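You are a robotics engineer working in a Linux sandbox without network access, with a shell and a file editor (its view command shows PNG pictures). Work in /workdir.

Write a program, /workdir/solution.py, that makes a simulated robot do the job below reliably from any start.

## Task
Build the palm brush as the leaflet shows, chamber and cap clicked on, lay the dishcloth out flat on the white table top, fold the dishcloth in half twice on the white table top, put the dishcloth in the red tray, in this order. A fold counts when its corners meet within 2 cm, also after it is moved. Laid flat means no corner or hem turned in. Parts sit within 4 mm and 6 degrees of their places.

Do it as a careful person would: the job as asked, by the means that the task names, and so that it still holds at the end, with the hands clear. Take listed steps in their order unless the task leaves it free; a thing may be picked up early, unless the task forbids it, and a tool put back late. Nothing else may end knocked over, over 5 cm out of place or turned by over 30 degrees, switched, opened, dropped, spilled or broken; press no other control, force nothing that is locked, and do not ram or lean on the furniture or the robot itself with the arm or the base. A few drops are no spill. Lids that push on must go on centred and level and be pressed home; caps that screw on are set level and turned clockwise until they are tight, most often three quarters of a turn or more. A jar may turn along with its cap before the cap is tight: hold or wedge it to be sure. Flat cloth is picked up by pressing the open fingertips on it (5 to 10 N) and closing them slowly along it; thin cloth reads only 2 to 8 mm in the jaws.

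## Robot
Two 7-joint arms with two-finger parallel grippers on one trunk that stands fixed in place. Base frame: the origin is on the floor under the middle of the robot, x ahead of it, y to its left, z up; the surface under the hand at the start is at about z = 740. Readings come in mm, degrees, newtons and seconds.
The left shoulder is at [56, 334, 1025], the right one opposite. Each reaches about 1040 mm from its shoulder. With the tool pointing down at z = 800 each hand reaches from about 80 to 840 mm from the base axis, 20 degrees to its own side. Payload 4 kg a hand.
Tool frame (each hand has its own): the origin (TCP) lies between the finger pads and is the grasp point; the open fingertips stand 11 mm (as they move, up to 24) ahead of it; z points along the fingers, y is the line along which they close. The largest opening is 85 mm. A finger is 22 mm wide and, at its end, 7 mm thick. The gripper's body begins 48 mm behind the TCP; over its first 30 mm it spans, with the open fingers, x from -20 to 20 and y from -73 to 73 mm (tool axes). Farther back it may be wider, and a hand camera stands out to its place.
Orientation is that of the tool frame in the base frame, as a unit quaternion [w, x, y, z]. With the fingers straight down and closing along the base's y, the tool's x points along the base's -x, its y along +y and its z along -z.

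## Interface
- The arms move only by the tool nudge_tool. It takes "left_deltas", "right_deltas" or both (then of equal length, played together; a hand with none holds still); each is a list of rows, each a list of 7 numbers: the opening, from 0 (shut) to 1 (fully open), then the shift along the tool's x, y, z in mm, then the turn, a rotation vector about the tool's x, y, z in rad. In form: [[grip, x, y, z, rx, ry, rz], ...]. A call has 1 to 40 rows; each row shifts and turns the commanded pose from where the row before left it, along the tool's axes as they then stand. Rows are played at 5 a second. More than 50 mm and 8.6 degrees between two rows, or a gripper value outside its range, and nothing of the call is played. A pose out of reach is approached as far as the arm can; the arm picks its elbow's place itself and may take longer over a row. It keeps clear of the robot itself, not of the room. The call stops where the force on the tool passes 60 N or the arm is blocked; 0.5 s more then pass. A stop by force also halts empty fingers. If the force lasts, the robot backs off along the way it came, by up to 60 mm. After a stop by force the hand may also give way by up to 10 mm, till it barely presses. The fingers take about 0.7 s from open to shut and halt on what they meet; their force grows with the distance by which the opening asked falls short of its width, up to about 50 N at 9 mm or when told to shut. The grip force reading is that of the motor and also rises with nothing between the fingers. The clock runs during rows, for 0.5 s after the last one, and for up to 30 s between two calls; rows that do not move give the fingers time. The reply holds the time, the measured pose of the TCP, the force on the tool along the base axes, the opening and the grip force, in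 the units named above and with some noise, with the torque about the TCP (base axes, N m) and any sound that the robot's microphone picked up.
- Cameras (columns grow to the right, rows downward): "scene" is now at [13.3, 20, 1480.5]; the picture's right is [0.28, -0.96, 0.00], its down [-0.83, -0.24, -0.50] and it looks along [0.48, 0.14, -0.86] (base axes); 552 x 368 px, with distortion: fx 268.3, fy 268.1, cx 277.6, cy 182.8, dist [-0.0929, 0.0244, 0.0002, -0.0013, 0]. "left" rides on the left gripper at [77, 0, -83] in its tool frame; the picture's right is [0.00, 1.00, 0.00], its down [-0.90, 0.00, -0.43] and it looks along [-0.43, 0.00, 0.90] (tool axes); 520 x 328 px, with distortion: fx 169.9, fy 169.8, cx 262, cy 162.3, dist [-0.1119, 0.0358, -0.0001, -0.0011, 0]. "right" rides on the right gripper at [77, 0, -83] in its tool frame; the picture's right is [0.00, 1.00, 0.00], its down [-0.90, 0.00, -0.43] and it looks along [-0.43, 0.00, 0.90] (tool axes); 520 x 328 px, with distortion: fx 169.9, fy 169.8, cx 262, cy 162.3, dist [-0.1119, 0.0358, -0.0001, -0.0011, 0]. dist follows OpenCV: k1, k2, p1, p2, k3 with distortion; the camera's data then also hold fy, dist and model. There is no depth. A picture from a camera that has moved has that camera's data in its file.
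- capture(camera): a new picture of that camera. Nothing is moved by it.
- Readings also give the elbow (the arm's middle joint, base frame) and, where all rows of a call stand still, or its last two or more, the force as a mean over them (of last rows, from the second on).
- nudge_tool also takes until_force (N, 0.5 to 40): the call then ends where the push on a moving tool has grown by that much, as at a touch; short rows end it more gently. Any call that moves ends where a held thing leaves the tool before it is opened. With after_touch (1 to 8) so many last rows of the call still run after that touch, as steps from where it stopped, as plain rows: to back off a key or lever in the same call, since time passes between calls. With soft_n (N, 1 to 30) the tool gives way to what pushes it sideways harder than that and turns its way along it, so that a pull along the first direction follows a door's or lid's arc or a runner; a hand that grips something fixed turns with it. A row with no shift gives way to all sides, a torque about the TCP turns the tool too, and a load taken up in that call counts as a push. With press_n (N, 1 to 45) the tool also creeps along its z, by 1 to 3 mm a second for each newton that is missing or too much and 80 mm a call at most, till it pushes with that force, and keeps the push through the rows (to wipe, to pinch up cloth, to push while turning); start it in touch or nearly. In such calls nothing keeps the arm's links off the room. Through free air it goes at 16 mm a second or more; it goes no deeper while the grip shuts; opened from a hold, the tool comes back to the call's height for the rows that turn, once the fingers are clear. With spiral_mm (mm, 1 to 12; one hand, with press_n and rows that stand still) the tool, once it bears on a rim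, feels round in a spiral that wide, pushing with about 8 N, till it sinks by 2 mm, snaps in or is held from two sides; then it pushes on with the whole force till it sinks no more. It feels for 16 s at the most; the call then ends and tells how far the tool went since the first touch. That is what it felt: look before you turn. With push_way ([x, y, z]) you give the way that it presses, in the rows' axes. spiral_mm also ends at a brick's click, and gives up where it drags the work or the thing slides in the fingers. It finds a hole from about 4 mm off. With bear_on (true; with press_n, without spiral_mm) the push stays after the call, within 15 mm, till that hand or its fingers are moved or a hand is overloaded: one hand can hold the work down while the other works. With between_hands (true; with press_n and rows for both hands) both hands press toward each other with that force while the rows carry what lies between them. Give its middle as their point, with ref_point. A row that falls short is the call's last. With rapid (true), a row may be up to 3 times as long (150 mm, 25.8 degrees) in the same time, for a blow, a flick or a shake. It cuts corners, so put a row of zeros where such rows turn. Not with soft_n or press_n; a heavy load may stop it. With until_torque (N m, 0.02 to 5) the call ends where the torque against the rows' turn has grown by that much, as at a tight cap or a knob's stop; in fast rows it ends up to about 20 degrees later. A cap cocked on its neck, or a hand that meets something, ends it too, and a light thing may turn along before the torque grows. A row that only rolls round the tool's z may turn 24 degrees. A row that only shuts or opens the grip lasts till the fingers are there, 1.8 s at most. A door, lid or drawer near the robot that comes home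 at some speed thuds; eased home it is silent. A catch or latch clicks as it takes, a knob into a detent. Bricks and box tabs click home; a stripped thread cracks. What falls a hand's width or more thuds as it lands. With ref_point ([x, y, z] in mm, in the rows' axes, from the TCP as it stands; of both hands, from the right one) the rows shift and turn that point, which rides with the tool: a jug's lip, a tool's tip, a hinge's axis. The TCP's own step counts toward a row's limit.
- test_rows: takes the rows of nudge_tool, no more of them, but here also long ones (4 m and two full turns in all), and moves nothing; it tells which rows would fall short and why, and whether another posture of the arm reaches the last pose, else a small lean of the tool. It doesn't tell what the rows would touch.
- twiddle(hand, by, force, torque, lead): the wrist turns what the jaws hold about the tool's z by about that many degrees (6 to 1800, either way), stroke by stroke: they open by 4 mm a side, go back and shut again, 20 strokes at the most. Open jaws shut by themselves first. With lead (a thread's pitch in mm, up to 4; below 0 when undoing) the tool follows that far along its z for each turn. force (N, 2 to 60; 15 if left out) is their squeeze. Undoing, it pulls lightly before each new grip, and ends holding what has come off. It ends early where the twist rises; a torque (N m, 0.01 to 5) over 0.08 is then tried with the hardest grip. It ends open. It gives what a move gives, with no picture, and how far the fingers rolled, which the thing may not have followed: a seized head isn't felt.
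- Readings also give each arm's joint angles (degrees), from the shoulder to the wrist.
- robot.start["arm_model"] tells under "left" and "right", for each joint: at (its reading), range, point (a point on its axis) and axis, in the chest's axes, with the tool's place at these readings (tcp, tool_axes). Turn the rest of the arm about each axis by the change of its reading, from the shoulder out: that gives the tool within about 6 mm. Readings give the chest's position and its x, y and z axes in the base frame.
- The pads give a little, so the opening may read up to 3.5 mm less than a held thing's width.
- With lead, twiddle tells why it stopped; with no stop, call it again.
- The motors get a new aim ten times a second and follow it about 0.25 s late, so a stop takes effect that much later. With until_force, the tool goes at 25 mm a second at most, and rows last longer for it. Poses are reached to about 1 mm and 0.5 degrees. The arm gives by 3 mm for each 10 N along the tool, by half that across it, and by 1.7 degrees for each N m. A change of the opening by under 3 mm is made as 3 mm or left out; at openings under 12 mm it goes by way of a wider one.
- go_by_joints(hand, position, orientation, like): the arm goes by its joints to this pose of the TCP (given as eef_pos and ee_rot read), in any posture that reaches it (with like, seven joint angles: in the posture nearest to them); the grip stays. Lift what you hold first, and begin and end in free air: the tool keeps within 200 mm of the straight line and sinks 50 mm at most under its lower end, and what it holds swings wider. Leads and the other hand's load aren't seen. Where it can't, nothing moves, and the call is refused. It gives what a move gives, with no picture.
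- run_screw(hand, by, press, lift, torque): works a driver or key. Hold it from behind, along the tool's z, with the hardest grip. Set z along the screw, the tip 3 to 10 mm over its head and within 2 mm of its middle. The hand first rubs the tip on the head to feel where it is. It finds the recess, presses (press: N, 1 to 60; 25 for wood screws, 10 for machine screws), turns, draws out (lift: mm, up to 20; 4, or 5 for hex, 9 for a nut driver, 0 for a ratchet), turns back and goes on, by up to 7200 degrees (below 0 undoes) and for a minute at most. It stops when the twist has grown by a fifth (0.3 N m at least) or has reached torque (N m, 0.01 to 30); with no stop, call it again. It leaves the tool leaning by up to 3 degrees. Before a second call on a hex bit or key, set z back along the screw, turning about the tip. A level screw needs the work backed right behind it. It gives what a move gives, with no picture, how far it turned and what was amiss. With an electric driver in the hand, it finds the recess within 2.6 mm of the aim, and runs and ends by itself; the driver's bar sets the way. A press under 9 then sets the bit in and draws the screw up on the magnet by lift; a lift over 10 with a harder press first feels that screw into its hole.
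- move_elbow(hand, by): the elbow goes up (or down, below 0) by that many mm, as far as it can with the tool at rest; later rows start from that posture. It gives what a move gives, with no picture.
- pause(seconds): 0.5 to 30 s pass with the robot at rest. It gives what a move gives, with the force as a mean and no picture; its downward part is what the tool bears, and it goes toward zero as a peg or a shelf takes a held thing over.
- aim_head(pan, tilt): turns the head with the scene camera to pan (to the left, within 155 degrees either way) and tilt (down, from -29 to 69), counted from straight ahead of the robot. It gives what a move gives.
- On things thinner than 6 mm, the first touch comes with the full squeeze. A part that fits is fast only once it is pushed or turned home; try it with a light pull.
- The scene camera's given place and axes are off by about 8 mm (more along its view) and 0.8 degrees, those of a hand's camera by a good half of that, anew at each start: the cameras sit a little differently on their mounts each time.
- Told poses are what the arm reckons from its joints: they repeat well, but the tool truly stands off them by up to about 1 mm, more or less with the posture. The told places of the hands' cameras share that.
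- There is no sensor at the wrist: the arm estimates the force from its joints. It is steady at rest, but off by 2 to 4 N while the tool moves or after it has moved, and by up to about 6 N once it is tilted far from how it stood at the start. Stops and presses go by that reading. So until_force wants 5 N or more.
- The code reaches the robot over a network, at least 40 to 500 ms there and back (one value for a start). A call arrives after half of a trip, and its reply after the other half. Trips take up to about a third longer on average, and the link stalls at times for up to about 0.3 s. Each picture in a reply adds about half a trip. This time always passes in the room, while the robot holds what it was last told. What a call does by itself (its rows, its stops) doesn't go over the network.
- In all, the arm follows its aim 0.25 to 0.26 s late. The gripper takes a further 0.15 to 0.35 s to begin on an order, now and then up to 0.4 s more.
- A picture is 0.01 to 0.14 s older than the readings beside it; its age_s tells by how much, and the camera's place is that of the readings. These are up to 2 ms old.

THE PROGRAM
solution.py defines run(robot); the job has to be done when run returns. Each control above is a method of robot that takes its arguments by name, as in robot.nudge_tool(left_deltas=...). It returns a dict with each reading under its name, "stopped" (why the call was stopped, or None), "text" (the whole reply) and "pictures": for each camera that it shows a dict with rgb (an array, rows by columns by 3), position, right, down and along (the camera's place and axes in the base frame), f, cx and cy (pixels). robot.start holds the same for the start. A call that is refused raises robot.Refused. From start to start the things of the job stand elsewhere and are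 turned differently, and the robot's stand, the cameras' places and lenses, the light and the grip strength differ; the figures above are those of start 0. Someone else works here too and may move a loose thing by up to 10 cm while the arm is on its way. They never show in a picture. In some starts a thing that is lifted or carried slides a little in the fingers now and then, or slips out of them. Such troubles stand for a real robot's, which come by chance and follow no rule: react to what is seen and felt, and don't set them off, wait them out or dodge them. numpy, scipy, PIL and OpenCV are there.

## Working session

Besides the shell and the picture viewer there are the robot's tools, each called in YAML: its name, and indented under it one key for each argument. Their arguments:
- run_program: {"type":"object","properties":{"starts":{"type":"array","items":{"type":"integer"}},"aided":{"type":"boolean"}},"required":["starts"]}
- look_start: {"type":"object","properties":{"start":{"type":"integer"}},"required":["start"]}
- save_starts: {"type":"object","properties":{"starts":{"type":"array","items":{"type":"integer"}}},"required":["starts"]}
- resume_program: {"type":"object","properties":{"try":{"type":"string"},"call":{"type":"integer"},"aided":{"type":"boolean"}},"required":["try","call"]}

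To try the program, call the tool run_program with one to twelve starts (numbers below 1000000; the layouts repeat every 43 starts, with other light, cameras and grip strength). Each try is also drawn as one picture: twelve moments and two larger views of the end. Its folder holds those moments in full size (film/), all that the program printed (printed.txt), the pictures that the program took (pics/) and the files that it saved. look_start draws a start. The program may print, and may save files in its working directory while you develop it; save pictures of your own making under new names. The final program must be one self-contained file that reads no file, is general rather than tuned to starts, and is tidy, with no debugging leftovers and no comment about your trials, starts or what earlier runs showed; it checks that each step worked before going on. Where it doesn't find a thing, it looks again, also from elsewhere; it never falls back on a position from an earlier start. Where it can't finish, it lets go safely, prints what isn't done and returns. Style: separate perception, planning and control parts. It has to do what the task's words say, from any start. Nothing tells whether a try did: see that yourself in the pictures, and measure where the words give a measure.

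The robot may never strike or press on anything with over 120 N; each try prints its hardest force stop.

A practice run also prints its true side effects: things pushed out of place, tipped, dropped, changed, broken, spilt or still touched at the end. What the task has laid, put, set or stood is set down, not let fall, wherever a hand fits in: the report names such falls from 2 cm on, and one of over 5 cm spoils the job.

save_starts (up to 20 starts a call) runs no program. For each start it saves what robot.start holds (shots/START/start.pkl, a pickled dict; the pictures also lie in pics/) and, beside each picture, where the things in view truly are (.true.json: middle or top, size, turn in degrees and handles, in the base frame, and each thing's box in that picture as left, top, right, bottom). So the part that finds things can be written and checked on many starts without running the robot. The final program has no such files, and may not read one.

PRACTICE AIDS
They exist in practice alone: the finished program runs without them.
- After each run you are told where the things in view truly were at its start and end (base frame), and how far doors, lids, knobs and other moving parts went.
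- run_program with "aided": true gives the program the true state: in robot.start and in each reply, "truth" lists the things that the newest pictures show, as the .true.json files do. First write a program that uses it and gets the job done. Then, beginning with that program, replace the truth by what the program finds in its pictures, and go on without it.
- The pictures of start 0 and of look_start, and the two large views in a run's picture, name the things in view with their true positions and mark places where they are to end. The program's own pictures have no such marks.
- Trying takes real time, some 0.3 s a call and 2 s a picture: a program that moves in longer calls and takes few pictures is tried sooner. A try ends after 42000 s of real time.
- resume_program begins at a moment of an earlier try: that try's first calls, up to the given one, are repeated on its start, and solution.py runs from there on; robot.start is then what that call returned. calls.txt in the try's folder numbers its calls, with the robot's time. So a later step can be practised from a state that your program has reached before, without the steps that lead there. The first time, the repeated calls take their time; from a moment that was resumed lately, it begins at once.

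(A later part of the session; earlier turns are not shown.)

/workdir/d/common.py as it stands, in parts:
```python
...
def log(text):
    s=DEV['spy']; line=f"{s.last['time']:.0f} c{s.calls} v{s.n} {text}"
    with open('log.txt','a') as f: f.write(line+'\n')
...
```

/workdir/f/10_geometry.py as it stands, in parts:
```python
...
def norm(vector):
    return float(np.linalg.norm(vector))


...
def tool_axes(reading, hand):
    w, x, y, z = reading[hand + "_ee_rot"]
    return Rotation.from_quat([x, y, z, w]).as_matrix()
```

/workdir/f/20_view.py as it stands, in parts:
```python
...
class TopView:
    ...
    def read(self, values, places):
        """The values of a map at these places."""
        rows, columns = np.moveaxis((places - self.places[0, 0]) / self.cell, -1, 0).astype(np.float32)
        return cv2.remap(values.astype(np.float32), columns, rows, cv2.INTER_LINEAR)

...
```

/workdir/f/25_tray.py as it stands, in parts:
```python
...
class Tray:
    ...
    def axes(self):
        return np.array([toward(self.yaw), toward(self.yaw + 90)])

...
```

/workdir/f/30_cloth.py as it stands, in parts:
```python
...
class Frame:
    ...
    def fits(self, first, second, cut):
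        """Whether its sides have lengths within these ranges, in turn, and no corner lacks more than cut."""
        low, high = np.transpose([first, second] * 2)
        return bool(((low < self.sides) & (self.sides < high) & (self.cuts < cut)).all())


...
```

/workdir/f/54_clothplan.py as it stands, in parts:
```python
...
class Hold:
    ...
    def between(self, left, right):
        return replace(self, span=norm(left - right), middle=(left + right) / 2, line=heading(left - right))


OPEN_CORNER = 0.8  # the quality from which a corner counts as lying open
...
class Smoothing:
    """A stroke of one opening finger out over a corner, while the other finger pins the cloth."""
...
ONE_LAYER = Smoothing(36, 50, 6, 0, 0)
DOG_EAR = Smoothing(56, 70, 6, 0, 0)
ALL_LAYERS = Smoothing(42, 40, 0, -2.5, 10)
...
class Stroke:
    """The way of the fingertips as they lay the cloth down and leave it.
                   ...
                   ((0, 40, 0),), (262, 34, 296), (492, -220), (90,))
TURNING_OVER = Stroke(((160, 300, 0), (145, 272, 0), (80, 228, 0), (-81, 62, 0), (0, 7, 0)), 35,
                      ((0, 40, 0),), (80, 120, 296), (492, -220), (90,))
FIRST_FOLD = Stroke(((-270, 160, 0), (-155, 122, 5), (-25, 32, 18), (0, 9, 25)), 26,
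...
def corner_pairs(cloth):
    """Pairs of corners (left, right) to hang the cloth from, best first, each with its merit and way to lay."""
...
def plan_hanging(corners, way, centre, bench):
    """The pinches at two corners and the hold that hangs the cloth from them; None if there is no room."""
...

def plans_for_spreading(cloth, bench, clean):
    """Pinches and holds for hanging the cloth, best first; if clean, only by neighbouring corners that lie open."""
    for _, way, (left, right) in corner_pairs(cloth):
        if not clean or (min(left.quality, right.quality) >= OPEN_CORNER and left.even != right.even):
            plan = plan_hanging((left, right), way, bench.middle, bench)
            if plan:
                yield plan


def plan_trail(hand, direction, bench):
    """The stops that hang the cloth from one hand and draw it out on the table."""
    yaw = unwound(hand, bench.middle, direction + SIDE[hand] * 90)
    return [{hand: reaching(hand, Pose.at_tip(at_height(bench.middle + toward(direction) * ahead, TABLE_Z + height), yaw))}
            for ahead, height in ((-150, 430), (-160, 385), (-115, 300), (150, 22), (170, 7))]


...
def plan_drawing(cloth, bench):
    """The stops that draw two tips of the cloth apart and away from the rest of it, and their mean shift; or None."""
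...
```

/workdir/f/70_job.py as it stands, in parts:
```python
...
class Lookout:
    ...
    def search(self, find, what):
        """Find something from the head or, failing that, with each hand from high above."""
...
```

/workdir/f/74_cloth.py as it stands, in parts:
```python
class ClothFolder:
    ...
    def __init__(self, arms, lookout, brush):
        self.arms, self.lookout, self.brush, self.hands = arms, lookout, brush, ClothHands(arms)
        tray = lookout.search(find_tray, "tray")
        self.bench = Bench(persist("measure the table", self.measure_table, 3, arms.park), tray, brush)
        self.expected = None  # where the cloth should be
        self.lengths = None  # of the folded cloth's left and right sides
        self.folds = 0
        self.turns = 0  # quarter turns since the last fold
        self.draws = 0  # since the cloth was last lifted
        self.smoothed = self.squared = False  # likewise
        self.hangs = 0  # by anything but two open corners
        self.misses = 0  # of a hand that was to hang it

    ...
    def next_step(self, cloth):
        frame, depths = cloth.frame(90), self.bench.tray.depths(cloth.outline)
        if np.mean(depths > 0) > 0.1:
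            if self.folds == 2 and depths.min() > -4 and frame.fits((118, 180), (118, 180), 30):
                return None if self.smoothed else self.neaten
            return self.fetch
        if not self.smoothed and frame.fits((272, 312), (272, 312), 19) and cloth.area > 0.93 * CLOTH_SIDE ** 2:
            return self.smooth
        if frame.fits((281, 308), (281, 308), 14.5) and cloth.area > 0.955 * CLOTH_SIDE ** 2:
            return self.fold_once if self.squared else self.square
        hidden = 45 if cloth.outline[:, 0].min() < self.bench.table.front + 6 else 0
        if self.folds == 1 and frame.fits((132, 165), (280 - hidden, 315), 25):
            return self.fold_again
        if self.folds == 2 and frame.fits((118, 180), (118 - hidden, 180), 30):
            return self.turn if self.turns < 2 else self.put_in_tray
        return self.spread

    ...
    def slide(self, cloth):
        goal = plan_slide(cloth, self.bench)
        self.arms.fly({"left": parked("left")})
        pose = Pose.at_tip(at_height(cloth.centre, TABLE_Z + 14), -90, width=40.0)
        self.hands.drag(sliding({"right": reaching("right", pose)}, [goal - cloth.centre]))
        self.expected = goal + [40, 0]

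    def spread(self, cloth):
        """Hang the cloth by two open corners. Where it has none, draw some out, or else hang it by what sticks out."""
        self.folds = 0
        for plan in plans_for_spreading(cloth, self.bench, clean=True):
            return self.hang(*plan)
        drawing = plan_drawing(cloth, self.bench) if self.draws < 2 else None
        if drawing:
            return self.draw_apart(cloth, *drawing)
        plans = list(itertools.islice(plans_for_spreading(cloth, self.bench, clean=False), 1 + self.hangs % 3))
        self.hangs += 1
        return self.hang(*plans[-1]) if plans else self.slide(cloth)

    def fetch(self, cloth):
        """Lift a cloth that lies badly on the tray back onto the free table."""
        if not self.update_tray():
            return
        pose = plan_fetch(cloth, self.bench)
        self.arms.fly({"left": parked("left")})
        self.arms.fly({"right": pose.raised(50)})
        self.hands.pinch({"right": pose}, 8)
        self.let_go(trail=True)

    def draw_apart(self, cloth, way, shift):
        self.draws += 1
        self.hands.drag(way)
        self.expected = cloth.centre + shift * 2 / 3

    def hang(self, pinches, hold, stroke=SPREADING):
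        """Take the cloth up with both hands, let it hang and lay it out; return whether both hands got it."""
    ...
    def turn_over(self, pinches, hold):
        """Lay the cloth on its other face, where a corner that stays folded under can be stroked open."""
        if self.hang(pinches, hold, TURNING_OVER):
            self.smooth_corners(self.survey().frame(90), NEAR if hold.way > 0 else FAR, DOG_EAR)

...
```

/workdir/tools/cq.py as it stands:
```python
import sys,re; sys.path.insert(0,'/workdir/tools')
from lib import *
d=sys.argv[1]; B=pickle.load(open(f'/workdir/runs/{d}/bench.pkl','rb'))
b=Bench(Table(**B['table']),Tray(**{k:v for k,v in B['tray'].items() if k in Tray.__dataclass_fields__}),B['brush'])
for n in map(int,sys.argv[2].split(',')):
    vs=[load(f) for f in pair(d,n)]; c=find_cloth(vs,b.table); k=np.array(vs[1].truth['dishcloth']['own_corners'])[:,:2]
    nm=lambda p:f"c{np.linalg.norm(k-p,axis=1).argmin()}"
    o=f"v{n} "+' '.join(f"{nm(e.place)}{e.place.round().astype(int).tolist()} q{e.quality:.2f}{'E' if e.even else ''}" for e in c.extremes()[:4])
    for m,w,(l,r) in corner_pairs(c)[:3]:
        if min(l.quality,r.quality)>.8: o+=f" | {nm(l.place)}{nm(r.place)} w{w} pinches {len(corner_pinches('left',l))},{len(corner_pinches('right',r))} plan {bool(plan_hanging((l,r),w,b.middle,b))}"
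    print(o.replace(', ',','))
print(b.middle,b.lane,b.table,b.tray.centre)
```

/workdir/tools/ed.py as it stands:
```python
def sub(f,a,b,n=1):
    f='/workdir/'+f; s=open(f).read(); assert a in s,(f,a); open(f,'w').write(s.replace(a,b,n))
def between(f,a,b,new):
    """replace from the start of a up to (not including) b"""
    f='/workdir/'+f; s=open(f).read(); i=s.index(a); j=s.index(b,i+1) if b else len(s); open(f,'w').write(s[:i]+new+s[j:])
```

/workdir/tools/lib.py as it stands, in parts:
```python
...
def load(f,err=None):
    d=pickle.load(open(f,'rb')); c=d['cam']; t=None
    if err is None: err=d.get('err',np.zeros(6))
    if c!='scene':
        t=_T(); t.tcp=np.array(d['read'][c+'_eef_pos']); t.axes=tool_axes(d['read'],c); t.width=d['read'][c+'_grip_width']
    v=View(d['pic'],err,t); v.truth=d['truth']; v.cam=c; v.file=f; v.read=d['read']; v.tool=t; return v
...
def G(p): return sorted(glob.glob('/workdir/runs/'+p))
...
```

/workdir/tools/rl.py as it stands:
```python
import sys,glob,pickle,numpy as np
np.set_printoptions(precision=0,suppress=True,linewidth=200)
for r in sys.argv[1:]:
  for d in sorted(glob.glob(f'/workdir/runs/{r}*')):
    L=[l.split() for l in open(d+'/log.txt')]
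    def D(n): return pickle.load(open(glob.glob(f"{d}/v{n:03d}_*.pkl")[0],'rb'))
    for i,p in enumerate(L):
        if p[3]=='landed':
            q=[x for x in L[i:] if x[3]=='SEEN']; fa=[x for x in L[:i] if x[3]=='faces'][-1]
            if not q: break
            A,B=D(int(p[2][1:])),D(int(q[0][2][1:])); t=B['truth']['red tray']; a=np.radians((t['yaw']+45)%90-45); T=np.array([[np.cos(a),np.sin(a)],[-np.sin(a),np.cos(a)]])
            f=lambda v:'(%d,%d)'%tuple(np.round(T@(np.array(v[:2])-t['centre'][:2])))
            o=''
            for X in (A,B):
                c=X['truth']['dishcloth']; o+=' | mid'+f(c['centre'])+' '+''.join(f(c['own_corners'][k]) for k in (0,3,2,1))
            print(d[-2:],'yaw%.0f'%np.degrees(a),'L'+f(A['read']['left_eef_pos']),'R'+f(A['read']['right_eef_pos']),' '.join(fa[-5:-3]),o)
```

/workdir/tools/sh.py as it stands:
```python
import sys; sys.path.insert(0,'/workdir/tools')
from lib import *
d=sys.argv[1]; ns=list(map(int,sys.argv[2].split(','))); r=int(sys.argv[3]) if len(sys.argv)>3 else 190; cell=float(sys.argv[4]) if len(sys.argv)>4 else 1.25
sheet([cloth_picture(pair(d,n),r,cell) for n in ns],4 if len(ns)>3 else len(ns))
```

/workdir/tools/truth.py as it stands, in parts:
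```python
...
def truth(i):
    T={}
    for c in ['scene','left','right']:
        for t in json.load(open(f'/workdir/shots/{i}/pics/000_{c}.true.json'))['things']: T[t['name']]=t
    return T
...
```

View /workdir/v/a.png

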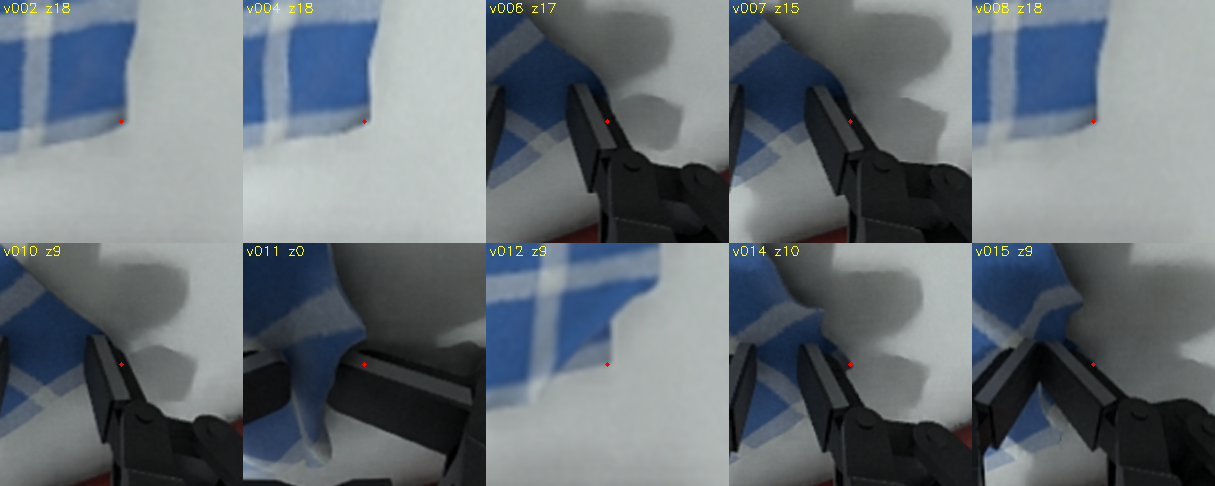

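```bash
cd /workdir; python - <<'E'
import glob,re
for r in '096 117 121 127 129 133'.split():
  for d in sorted(glob.glob(f'runs/{r}*')):
    L=open(d+'/log.txt').readlines(); o=[]; dirty=False
    for i,l in enumerate(L):
        if 'fold_once' in l or ' square' in l: o.append('END '+re.search(r'sides (\S+) z (\S+)',l)[0]); break
        m=re.search(r'take (c\d) d(\d+) (\w+) (c\d) d(\d+) (\w+)',l)
        if m and 'take' not in L[i+1]:
            o.append(f"{m[1]}d{m[2]}{m[3][0]},{m[4]}d{m[5]}{m[6][0]}"); dirty|=max(int(m[2]),int(m[5]))>=12
    if dirty: print(d[5:].replace('_start',':'),' '.join(o)[:200])
E
```

```text
117:24 c3d2d,c2d26d c0d3s,c1d4d c0d8s,c1d3d END sides [289,292,284,289] z [4,4,1,2]
117:27 c3d4d,c2d56d c0d4s,c1d54d c0d6s,c1d4d END sides [288,288,271,287] z [9,2,14,2]
117:56 c3d3d,c1d33d c3d3d,c0d5s c2d40s,c1d5d c2d3s,c1d1d c2d4s,c1d4d c2d7s,c1d4d c2d4s,c1d57d c2d6s,c1d48d
121:66 c3d3d,c2d3s c3d4d,c2d71d c3d3d,c2d68d c0d77d,c1d5d END sides [285,292,295,293] z [4,1,1,1]
133:94 c3d19d,c2d2d c0d3s,c1d4d c0d8s,c1d3d c0d7s,c1d4d c0d8s,c1d4d c3d24d,c2d3s c3d30d,c2d4s c0d8s,c1d4d
```

```bash
cd /workdir && grep -E "SEEN|take|draw|dishcloth" runs/117_start56/log.txt | cut -d' ' -f2- | cut -c1-125 | head -16; python tools/cq.py 133_start94 37,39 | cut -c1-200;  python tools/sh.py 117_start56 $(grep SEEN runs/117_start56/log.txt | head -8 | awk '{printf "%s,",substr($3,2)}' | sed 's/,$//') 190 1.4
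```

```text
c160 v45 SEEN 0.3 top 55 sides [136,97,153,184] z [1,1,1,1] | a0.31 [189,183,109,176] [3,11,5,5] spread
c160 v45    draw c3 d15 [ 25 174] c2 d10 [59 66] True
c167 v47 SEEN 0.33 top 52 sides [143,99,199,179] z [1,1,1,1] | a0.33 [183,189,111,182] [6,16,5,1] spread
c167 v47    draw c3 d16 [ 50 140] c2 d9 [25 28] True
c174 v49 SEEN 0.35 top 52 sides [147,99,215,175] z [1,1,1,1] | a0.33 [181,193,117,167] [9,11,6,3] spread
c174 v49    take c3 d3 deep c1 d33 deep way 1
c191 v51 SEEN 0.31 top 55 sides [139,97,233,178] z [-10,6,1,1] | a0.30 [213,175,138,95] [1,6,2,1] spread
c191 v51    draw c2 d10 [ 25 120] c1 d31 [204   0] True
c198 v53 SEEN 0.51 top 41 sides [229,160,237,214] z [1,1,1,1] | a0.49 [281,181,187,151] [15,10,8,3] spread
c198 v53    draw c2 d12 [25  6] c1 d61 [42 11] True
c205 v55 SEEN 0.57 top 39 sides [273,162,226,218] z [3,2,1,1] | a0.56 [209,201,283,171] [3,1,8,11] spread
c205 v55    take c2 d6 shal c1 d61 deep way -1
c205 v55    take c3 d3 deep c0 d5 shal way 1
c223 v57 SEEN 0.76 top 41 sides [268,282,206,167] z [7,4,2,1] | a0.76 [244,205,234,293] [0,1,1,14] spread
c223 v57    take c2 d40 shal c1 d5 deep way -1
c240 v59 SEEN 0.88 top 16 sides [288,283,277,228] z [6,3,16,1] | a0.88 [282,245,290,294] [5,1,5,13] spread
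v37 c3[577,-108] q0.45 c1[346,-284] q0.45 c1[382,-327] q0.37 c0[352,-206] q0.32
v39 c1[339,-259] q0.45 c1[373,-318] q0.43 c3[602,-100] q0.33 c0[350,-169] q0.33
[ 492. -220.] -290.2394773966814 Table(front=209.17764628612076, right=-550.2394773966814) [342.66  90.17]
```

View /workdir/v/a.png

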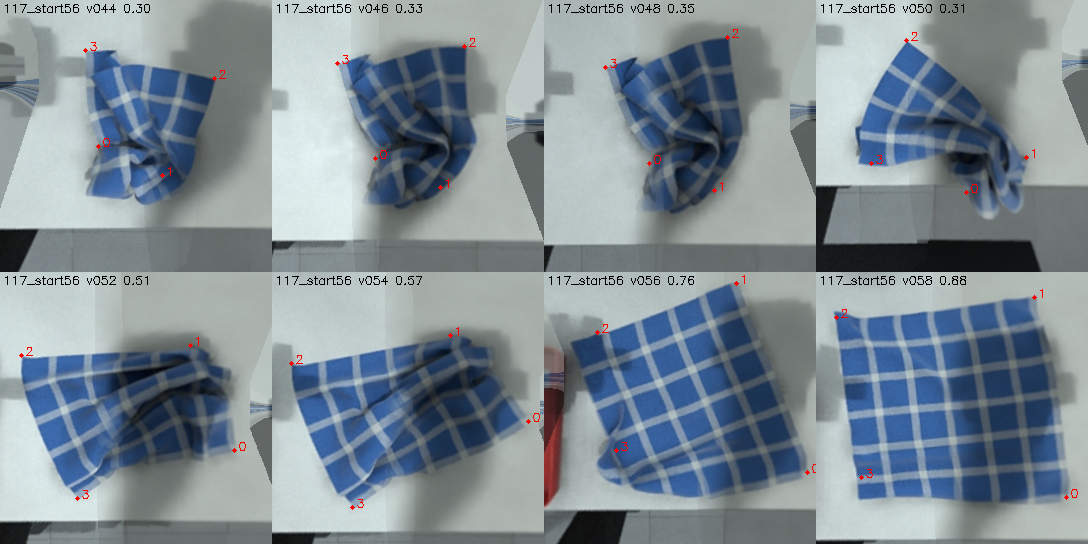

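```bash
cd /workdir && cat > /tmp/e.py <<'E'
import sys; sys.path.insert(0,'/workdir/tools')
from ed import *
sub('f/54_clothplan.py','DOG_EAR = Smoothing(56, 70, 6, 0, 0)','DOG_EAR = Smoothing(54, 66, 0, -1.5, 0)')
sub('f/54_clothplan.py','''Stroke(((160, 300, 0), (145, 272, 0), (80, 228, 0), (-81, 62, 0), (0, 7, 0)), 35,
                      ((0, 40, 0),), (80, 120, 296)''','''Stroke(((212, 300, 0), (197, 272, 0), (132, 228, 0), (-46, 44, 0), (0, 7, 0)), 35,
                      ((0, 40, 0),), (50, 160, 296)''')
between('f/74_cloth.py','''        for plan in plans_for_spreading(cloth, self.bench, clean=True):''','''    def fetch(''','''        plans = plans_for_spreading(cloth, self.bench, 1, clean=True)
        if not plans:
            drawing = plan_drawing(cloth, self.bench) if self.draws < 2 else None
            if drawing:
                return self.draw_apart(cloth, *drawing)
            plans = plans_for_spreading(cloth, self.bench, 1 if self.smoothed else 1 + self.hangs % 3, clean=False)
            self.hangs += 1
        if not plans:
            return self.slide(cloth)
        self.flaws += self.smoothed
        return self.turn_over(*plans[-1]) if self.smoothed and self.flaws % 2 == 0 else self.hang(*plans[-1])

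''')
sub('f/74_cloth.py','''        self.misses = 0''','''        self.flaws = 0  # how often smoothing has not made it flat
        self.misses = 0''')
between('f/54_clothplan.py','def plans_for_spreading','def plan_trail','''def plans_for_spreading(cloth, bench, count, clean):
    """The best few pinches and holds for hanging the cloth; if clean, only by neighbouring corners that lie open."""
    plans = (plan_hanging((left, right), way, bench.middle, bench) for _, way, (left, right) in corner_pairs(cloth)
             if not clean or (min(left.quality, right.quality) >= OPEN_CORNER and left.even != right.even))
    return list(itertools.islice(filter(None, plans), count))


''')
sub('f/74_cloth.py','frame.fits((272, 312), (272, 312), 19)','frame.fits((272, 312), (272, 312), 24)')
E
python /tmp/e.py; sed -n '/c172 /,/c276 /p' runs/133_start92/log.txt | grep -v "by joints" | cut -d' ' -f2- | cut -c1-135; python tools/f1.py 133
```

```text
c172 v40 SEEN 0.98 top 22 sides [251,279,292,292] z [1,1,9,4] | a0.98 [295,279,296,294] [2,0,9,1] smooth
c185 v42 SEEN 0.98 top 15 sides [267,294,297,292] z [1,1,6,4] | a0.98 [296,277,296,298] [0,1,1,1] spread
c185 v42    take c3 d4 deep c2 d3 shal way -1
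c190 v42   held w2.1 f46 w2.1 f46 like 0.00
c202 v44 SEEN 0.99 top 14 sides [289,295,289,277] z [1,1,14,6] | a0.99 [297,291,298,295] [7,3,10,2] smooth
c215 v46 SEEN 0.99 top 9 sides [293,296,296,290] z [1,1,9,6] | a0.99 [294,292,297,296] [2,1,7,2] square
c215 v46   diag seen 11 true 9
c215 v46    draw c3 d50 [7 6] c1 d50 [-7 -6] True
c222 v48 SEEN 0.98 top 9 sides [291,294,294,290] z [1,1,9,6] | a0.98 [297,293,297,296] [2,4,8,3] fold_once
c229 v50   held w2.3 f46 w2.3 f46 like 0.98
c237 v52 SEEN 0.52 top 12 gaps [-2,3,4] [2,-2,10] | a0.50 [146,300,148,299] [1,8,3,0] fold_again
c237 v52   slide [[-60, 0], [-69, 0]] over [-38. -52.]
c244 v54 SEEN 0.53 top 12 gaps [-3,3,4] [1,-2,11] | a0.47 [145,280,149,279] [0,7,0,1] fold_again
c244 v54   slide [[0, 21], [0, 20]] over [18. 19.]
c251 v56 SEEN 0.53 top 11 gaps [-3,3,4] [1,-1,12] | a0.47 [146,279,150,279] [0,8,1,1] fold_again
c262 v59   faces w2.3 f46 w2.3 f46 like 0.97 over [19. 19.] pulled [-12.  -4.]
c264 v60   shift seen [-9 -2] true [-12.  -4.]
c276 v62 SEEN 0.27 top 23 SPREAD 13 c0(0,0,z4) c2(0,9,z4) c3(-2,0,z5) c1(3,12,z8) | a0.25 [157,145,151,147] [8,2,3,3] turn
33_start100 c0 NL c1 NR diag -0>-9 [293. 296. 294. 297.] z [1. 1. 4. 5.] | far 3FL-0 [1. 1. 4.] near 2-1 [ 1. -3.  5.] len top 297 bot 297
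133_start91 c0 NL c1 NR diag 10>-5 [291. 293. 293. 294.] z [1. 1. 7. 7.] | far 3FL-0 [ 1. -1.  4.] near 2-1 [ 0. -4.  6.] len top 297 bot 296
133_start92 c0 NL c1 NR diag 9>-7 [294. 295. 291. 292.] z [1. 1. 9. 6.] | far 3FL-0 [-2.  3.  4.] near 2-1 [ 2. -2. 10.] len top 293 bot 297
133_start93 c0 NL c1 NR diag 11>-1 [296. 294. 294. 297.] z [ 1.  1. 10.  5.] | far 3FL-0 [-5. -1.  6.] near 2-1 [-2. -2.  9.] len top 294 bot 297
133_start95 c0 NL c1 NR diag 7>-7 [293. 295. 294. 294.] z [1. 1. 2. 6.] | far 3FL-0 [-1. -2.  3.] near 2-1 [-2. -2.  2.] len top 296 bot 295
133_start96 c0 NL c1 NR diag 5>-0 [297. 297. 293. 297.] z [1. 3. 5. 5.] | far 3FL-0 [-3. -1.  6.] near 2-1 [-1. -2.  6.] len top 295 bot 297
133_start97 c0 NL c1 NR diag 10>-13 [293. 293. 292. 292.] z [1. 1. 5. 6.] | far 3FL-0 [ 0. -1.  6.] near 2-1 [ 1. -2.  5.] len top 297 bot 298
133_start98 c0 NL c1 NR diag 5>-9 [292. 295. 295. 296.] z [1. 1. 4. 7.] | far 3FL-0 [ 1. -1.  5.] near 2-1 [ 1. -3.  4.] len top 297 bot 297
133_start99 c0 NL c1 NR diag 8>-1 [293. 294. 294. 296.] z [1. 1. 1. 6.] | far 3FL-0 [-3. -2.  4.] near 2-1 [-4. -3.  2.] len top 296 bot 295
```

```bash
cd /workdir && cat > tools/f3.py <<'E'
import sys,re; sys.path.insert(0,'/workdir/tools')
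from lib import *
np.set_printoptions(precision=0,suppress=True,linewidth=200)
g=lambda v:'('+','.join('%d'%x for x in np.round(v))+')'
for r in sys.argv[1:]:
  for d in G(r+'*'):
    L=open(d+'/log.txt').readlines()
    V=lambda l,k=0: load(glob.glob(f"{d}/v{int(l.split()[2][1:])+k:03d}_*.pkl")[0]); C=lambda v:np.array(v.truth['dishcloth']['own_corners'])
    for i,l in enumerate(L):
        if 'shift seen' in l:
            pre=V([x for x in L[:i] if 'SEEN' in x][-1]); ap=V(l); post=V([x for x in L[i:] if 'SEEN' in x][0]); fin=C(V([x for x in L if 'SEEN' in x][-1]))
            a=C(pre); far=np.argsort(-a[:,0])[:2]; near=np.argsort(-a[:,0])[2:]; far=far[np.argsort(a[far,2])]
            near=np.array([ [k for k in near if (k-f)%2][0] for f in far])
            tip=ap.tool.tcp+ap.tool.axes[:,2]*24; lt=np.array(ap.read['left_eef_pos'])+tool_axes(ap.read,'left')[:,2]*24; e=C(post)
            print(d[-3:].strip('t'),'apex near-tip',g(C(ap)[near[0]]-tip),g(C(ap)[near[1]]-tip),'span %.0f'%norm(lt-tip),'far',g((C(ap)-a)[far[0],:2]),'after',g((e-C(ap))[far[0],:2]),'rel',g((e[near[0]]-e[far[0]])[:2]),g((e[near[1]]-e[far[0]])[:2]),'final',g((fin[near[0]]-fin[far[0]])[:2]),g((fin[near[1]]-fin[far[0]])[:2]),g((fin[far[1]]-fin[far[0]])[:2]))
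E
python tools/f3.py 133; python tools/rl.py 133 | cut -c1-170 | sed 's/\] pulled//'
```

```text
100 apex near-tip (-1,-13,18) (-1,-17,17) span 94 far (0,9) after (2,0) rel (-4,2) (-5,-1) final (-3,4) (-3,2) (2,-3)
91 apex near-tip (0,-15,16) (1,-19,18) span 97 far (-5,5) after (1,0) rel (-2,2) (-2,-2) final (1,1) (1,-1) (3,-2)
92 apex near-tip (-1,-13,13) (0,-16,14) span 97 far (-12,-4) after (0,-2) rel (3,12) (0,9) final (11,-17) (10,-16) (2,-3)
93 apex near-tip (-1,-11,12) (0,-13,16) span 98 far (-7,6) after (1,0) rel (-4,9) (0,8) final (2,-5) (4,-9) (2,-1)
95 apex near-tip (-1,-17,15) (0,-19,16) span 93 far (-4,2) after (1,0) rel (3,4) (1,1) final (7,-8) (10,-11) (8,-4)
96 apex near-tip (-1,-17,12) (-1,-20,14) span 94 far (-9,0) after (0,0) rel (-5,6) (-3,4) final (-2,1) (-2,-1) (-1,1)
97 apex near-tip (0,-20,16) (1,-24,16) span 93 far (-2,4) after (1,0) rel (3,1) (2,-1) final (4,4) (3,1) (1,-1)
98 apex near-tip (-2,-19,16) (-1,-24,16) span 93 far (-4,3) after (0,-1) rel (-1,2) (-3,-1) final (0,0) (0,-1) (1,-1)
99 apex near-tip (-1,-13,12) (0,-15,15) span 97 far (-7,4) after (-1,-2) rel (-2,6) (0,6) final (2,-8) (3,-10) (1,0)
00 yaw-14 L(53,58) R(52,-71) 20.  | mid(1,-7) (63,50)(60,52)(55,56)(54,57) | mid(6,2) (71,73)(76,71)(70,76)(69,78)
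91 yaw4 L(52,56) R(52,-76) [20. 24.]  | mid(0,-7) (64,47)(61,50)(61,52)(58,53) | mid(4,0) (71,69)(73,68)(72,70)(72,72)
92 yaw5 L(51,62) R(51,-78) 20.  | mid(-7,-5) (51,61)(44,63)(51,58)(51,59) | mid(3,-17) (72,55)(72,53)(79,38)(80,37)
93 yaw0 L(55,59) R(54,-74) [20. 22.]  | mid(0,-2) (62,54)(55,59)(58,52)(55,55) | mid(2,-1) (69,71)(69,71)(71,64)(70,68)
95 yaw0 L(50,60) R(50,-73) 24.  | mid(-2,-9) (60,46)(61,48)(66,45)(59,49) | mid(4,-15) (70,50)(80,45)(84,38)(78,41)
96 yaw-3 L(50,59) R(53,-76) 20.  | mid(-5,-7) (55,54)(48,60)(48,59)(47,60) | mid(-3,0) (61,75)(61,77)(59,75)(59,77)
97 yaw2 L(51,54) R(52,-72) [19. 21.]  | mid(-3,-11) (56,47)(53,49)(54,51)(53,53) | mid(7,4) (70,75)(70,76)(72,79)(73,83)
98 yaw7 L(51,55) R(54,-74) [24. 21.]  | mid(-3,-11) (58,48)(57,51)(54,53)(53,54) | mid(-1,-8) (67,62)(68,62)(66,62)(67,63)
99 yaw-3 L(50,61) R(51,-75) [19. 22.]  | mid(-5,-2) (56,58)(47,63)(51,60)(49,62) | mid(8,-13) (80,53)(79,54)(82,44)(82,45)
```

```bash
cd /workdir && ls && ls f d tools && wc -l f/*.py && cat mk
```

```text
d
f
mk
pics
runs
shots
solution.py
src
start0
tools
v
d:
brush.py
cl.py
cloth.py
common.py
eg.py
fl.py
flat.py
full.py
fv.py
ir.py
ld.py
mf.py
pat.py
post.py
probe.py
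rf.py
stat.py
survey.py
t1.py
t2.py
t3.py
t4.py
t5.py
t6.py
tl.py
v.py

f:
00_head.py
10_geometry.py
20_view.py
25_tray.py
27_parts.py
30_cloth.py
50_reach.py
52_brushplan.py
54_clothplan.py
56_edgeplan.py
60_control.py
62_fingers.py
70_job.py
72_brush.py
74_cloth.py
80_run.py

tools:
armcheck.py
cl1.py
cl2.py
close.py
cq.py
cz.py
dr.py
ed.py
eg.py
f1.py
f2.py
f3.py
hv.py
kin.py
kinds.py
lg
lib.py
m.py
montage.py
pk
plancheck.py
rl.py
sh.py
sl.py
sm
sv.py
truth.py
    42 f/00_head.py
   122 f/10_geometry.py
   148 f/20_view.py
    72 f/25_tray.py
   109 f/27_parts.py
   188 f/30_cloth.py
    96 f/50_reach.py
    43 f/52_brushplan.py
   336 f/54_clothplan.py
   174 f/56_edgeplan.py
   222 f/60_control.py
   103 f/62_fingers.py
    83 f/70_job.py
   161 f/72_brush.py
   289 f/74_cloth.py
    17 f/80_run.py
  2205 total
#!/bin/bash
cd /workdir
python - "$@" <<'P'
import sys,glob
s='\n\n'.join(open(f).read().rstrip('\n')+'\n' for f in sorted(glob.glob('f/*.py')))
if len(sys.argv)>1: s+='\n\n'+open('d/common.py').read()+''.join('\n'+open('d/'+n+'.py').read() for n in sys.argv[1:])
open('solution.py','w').write(s); compile(s,'solution.py','exec')
P
```

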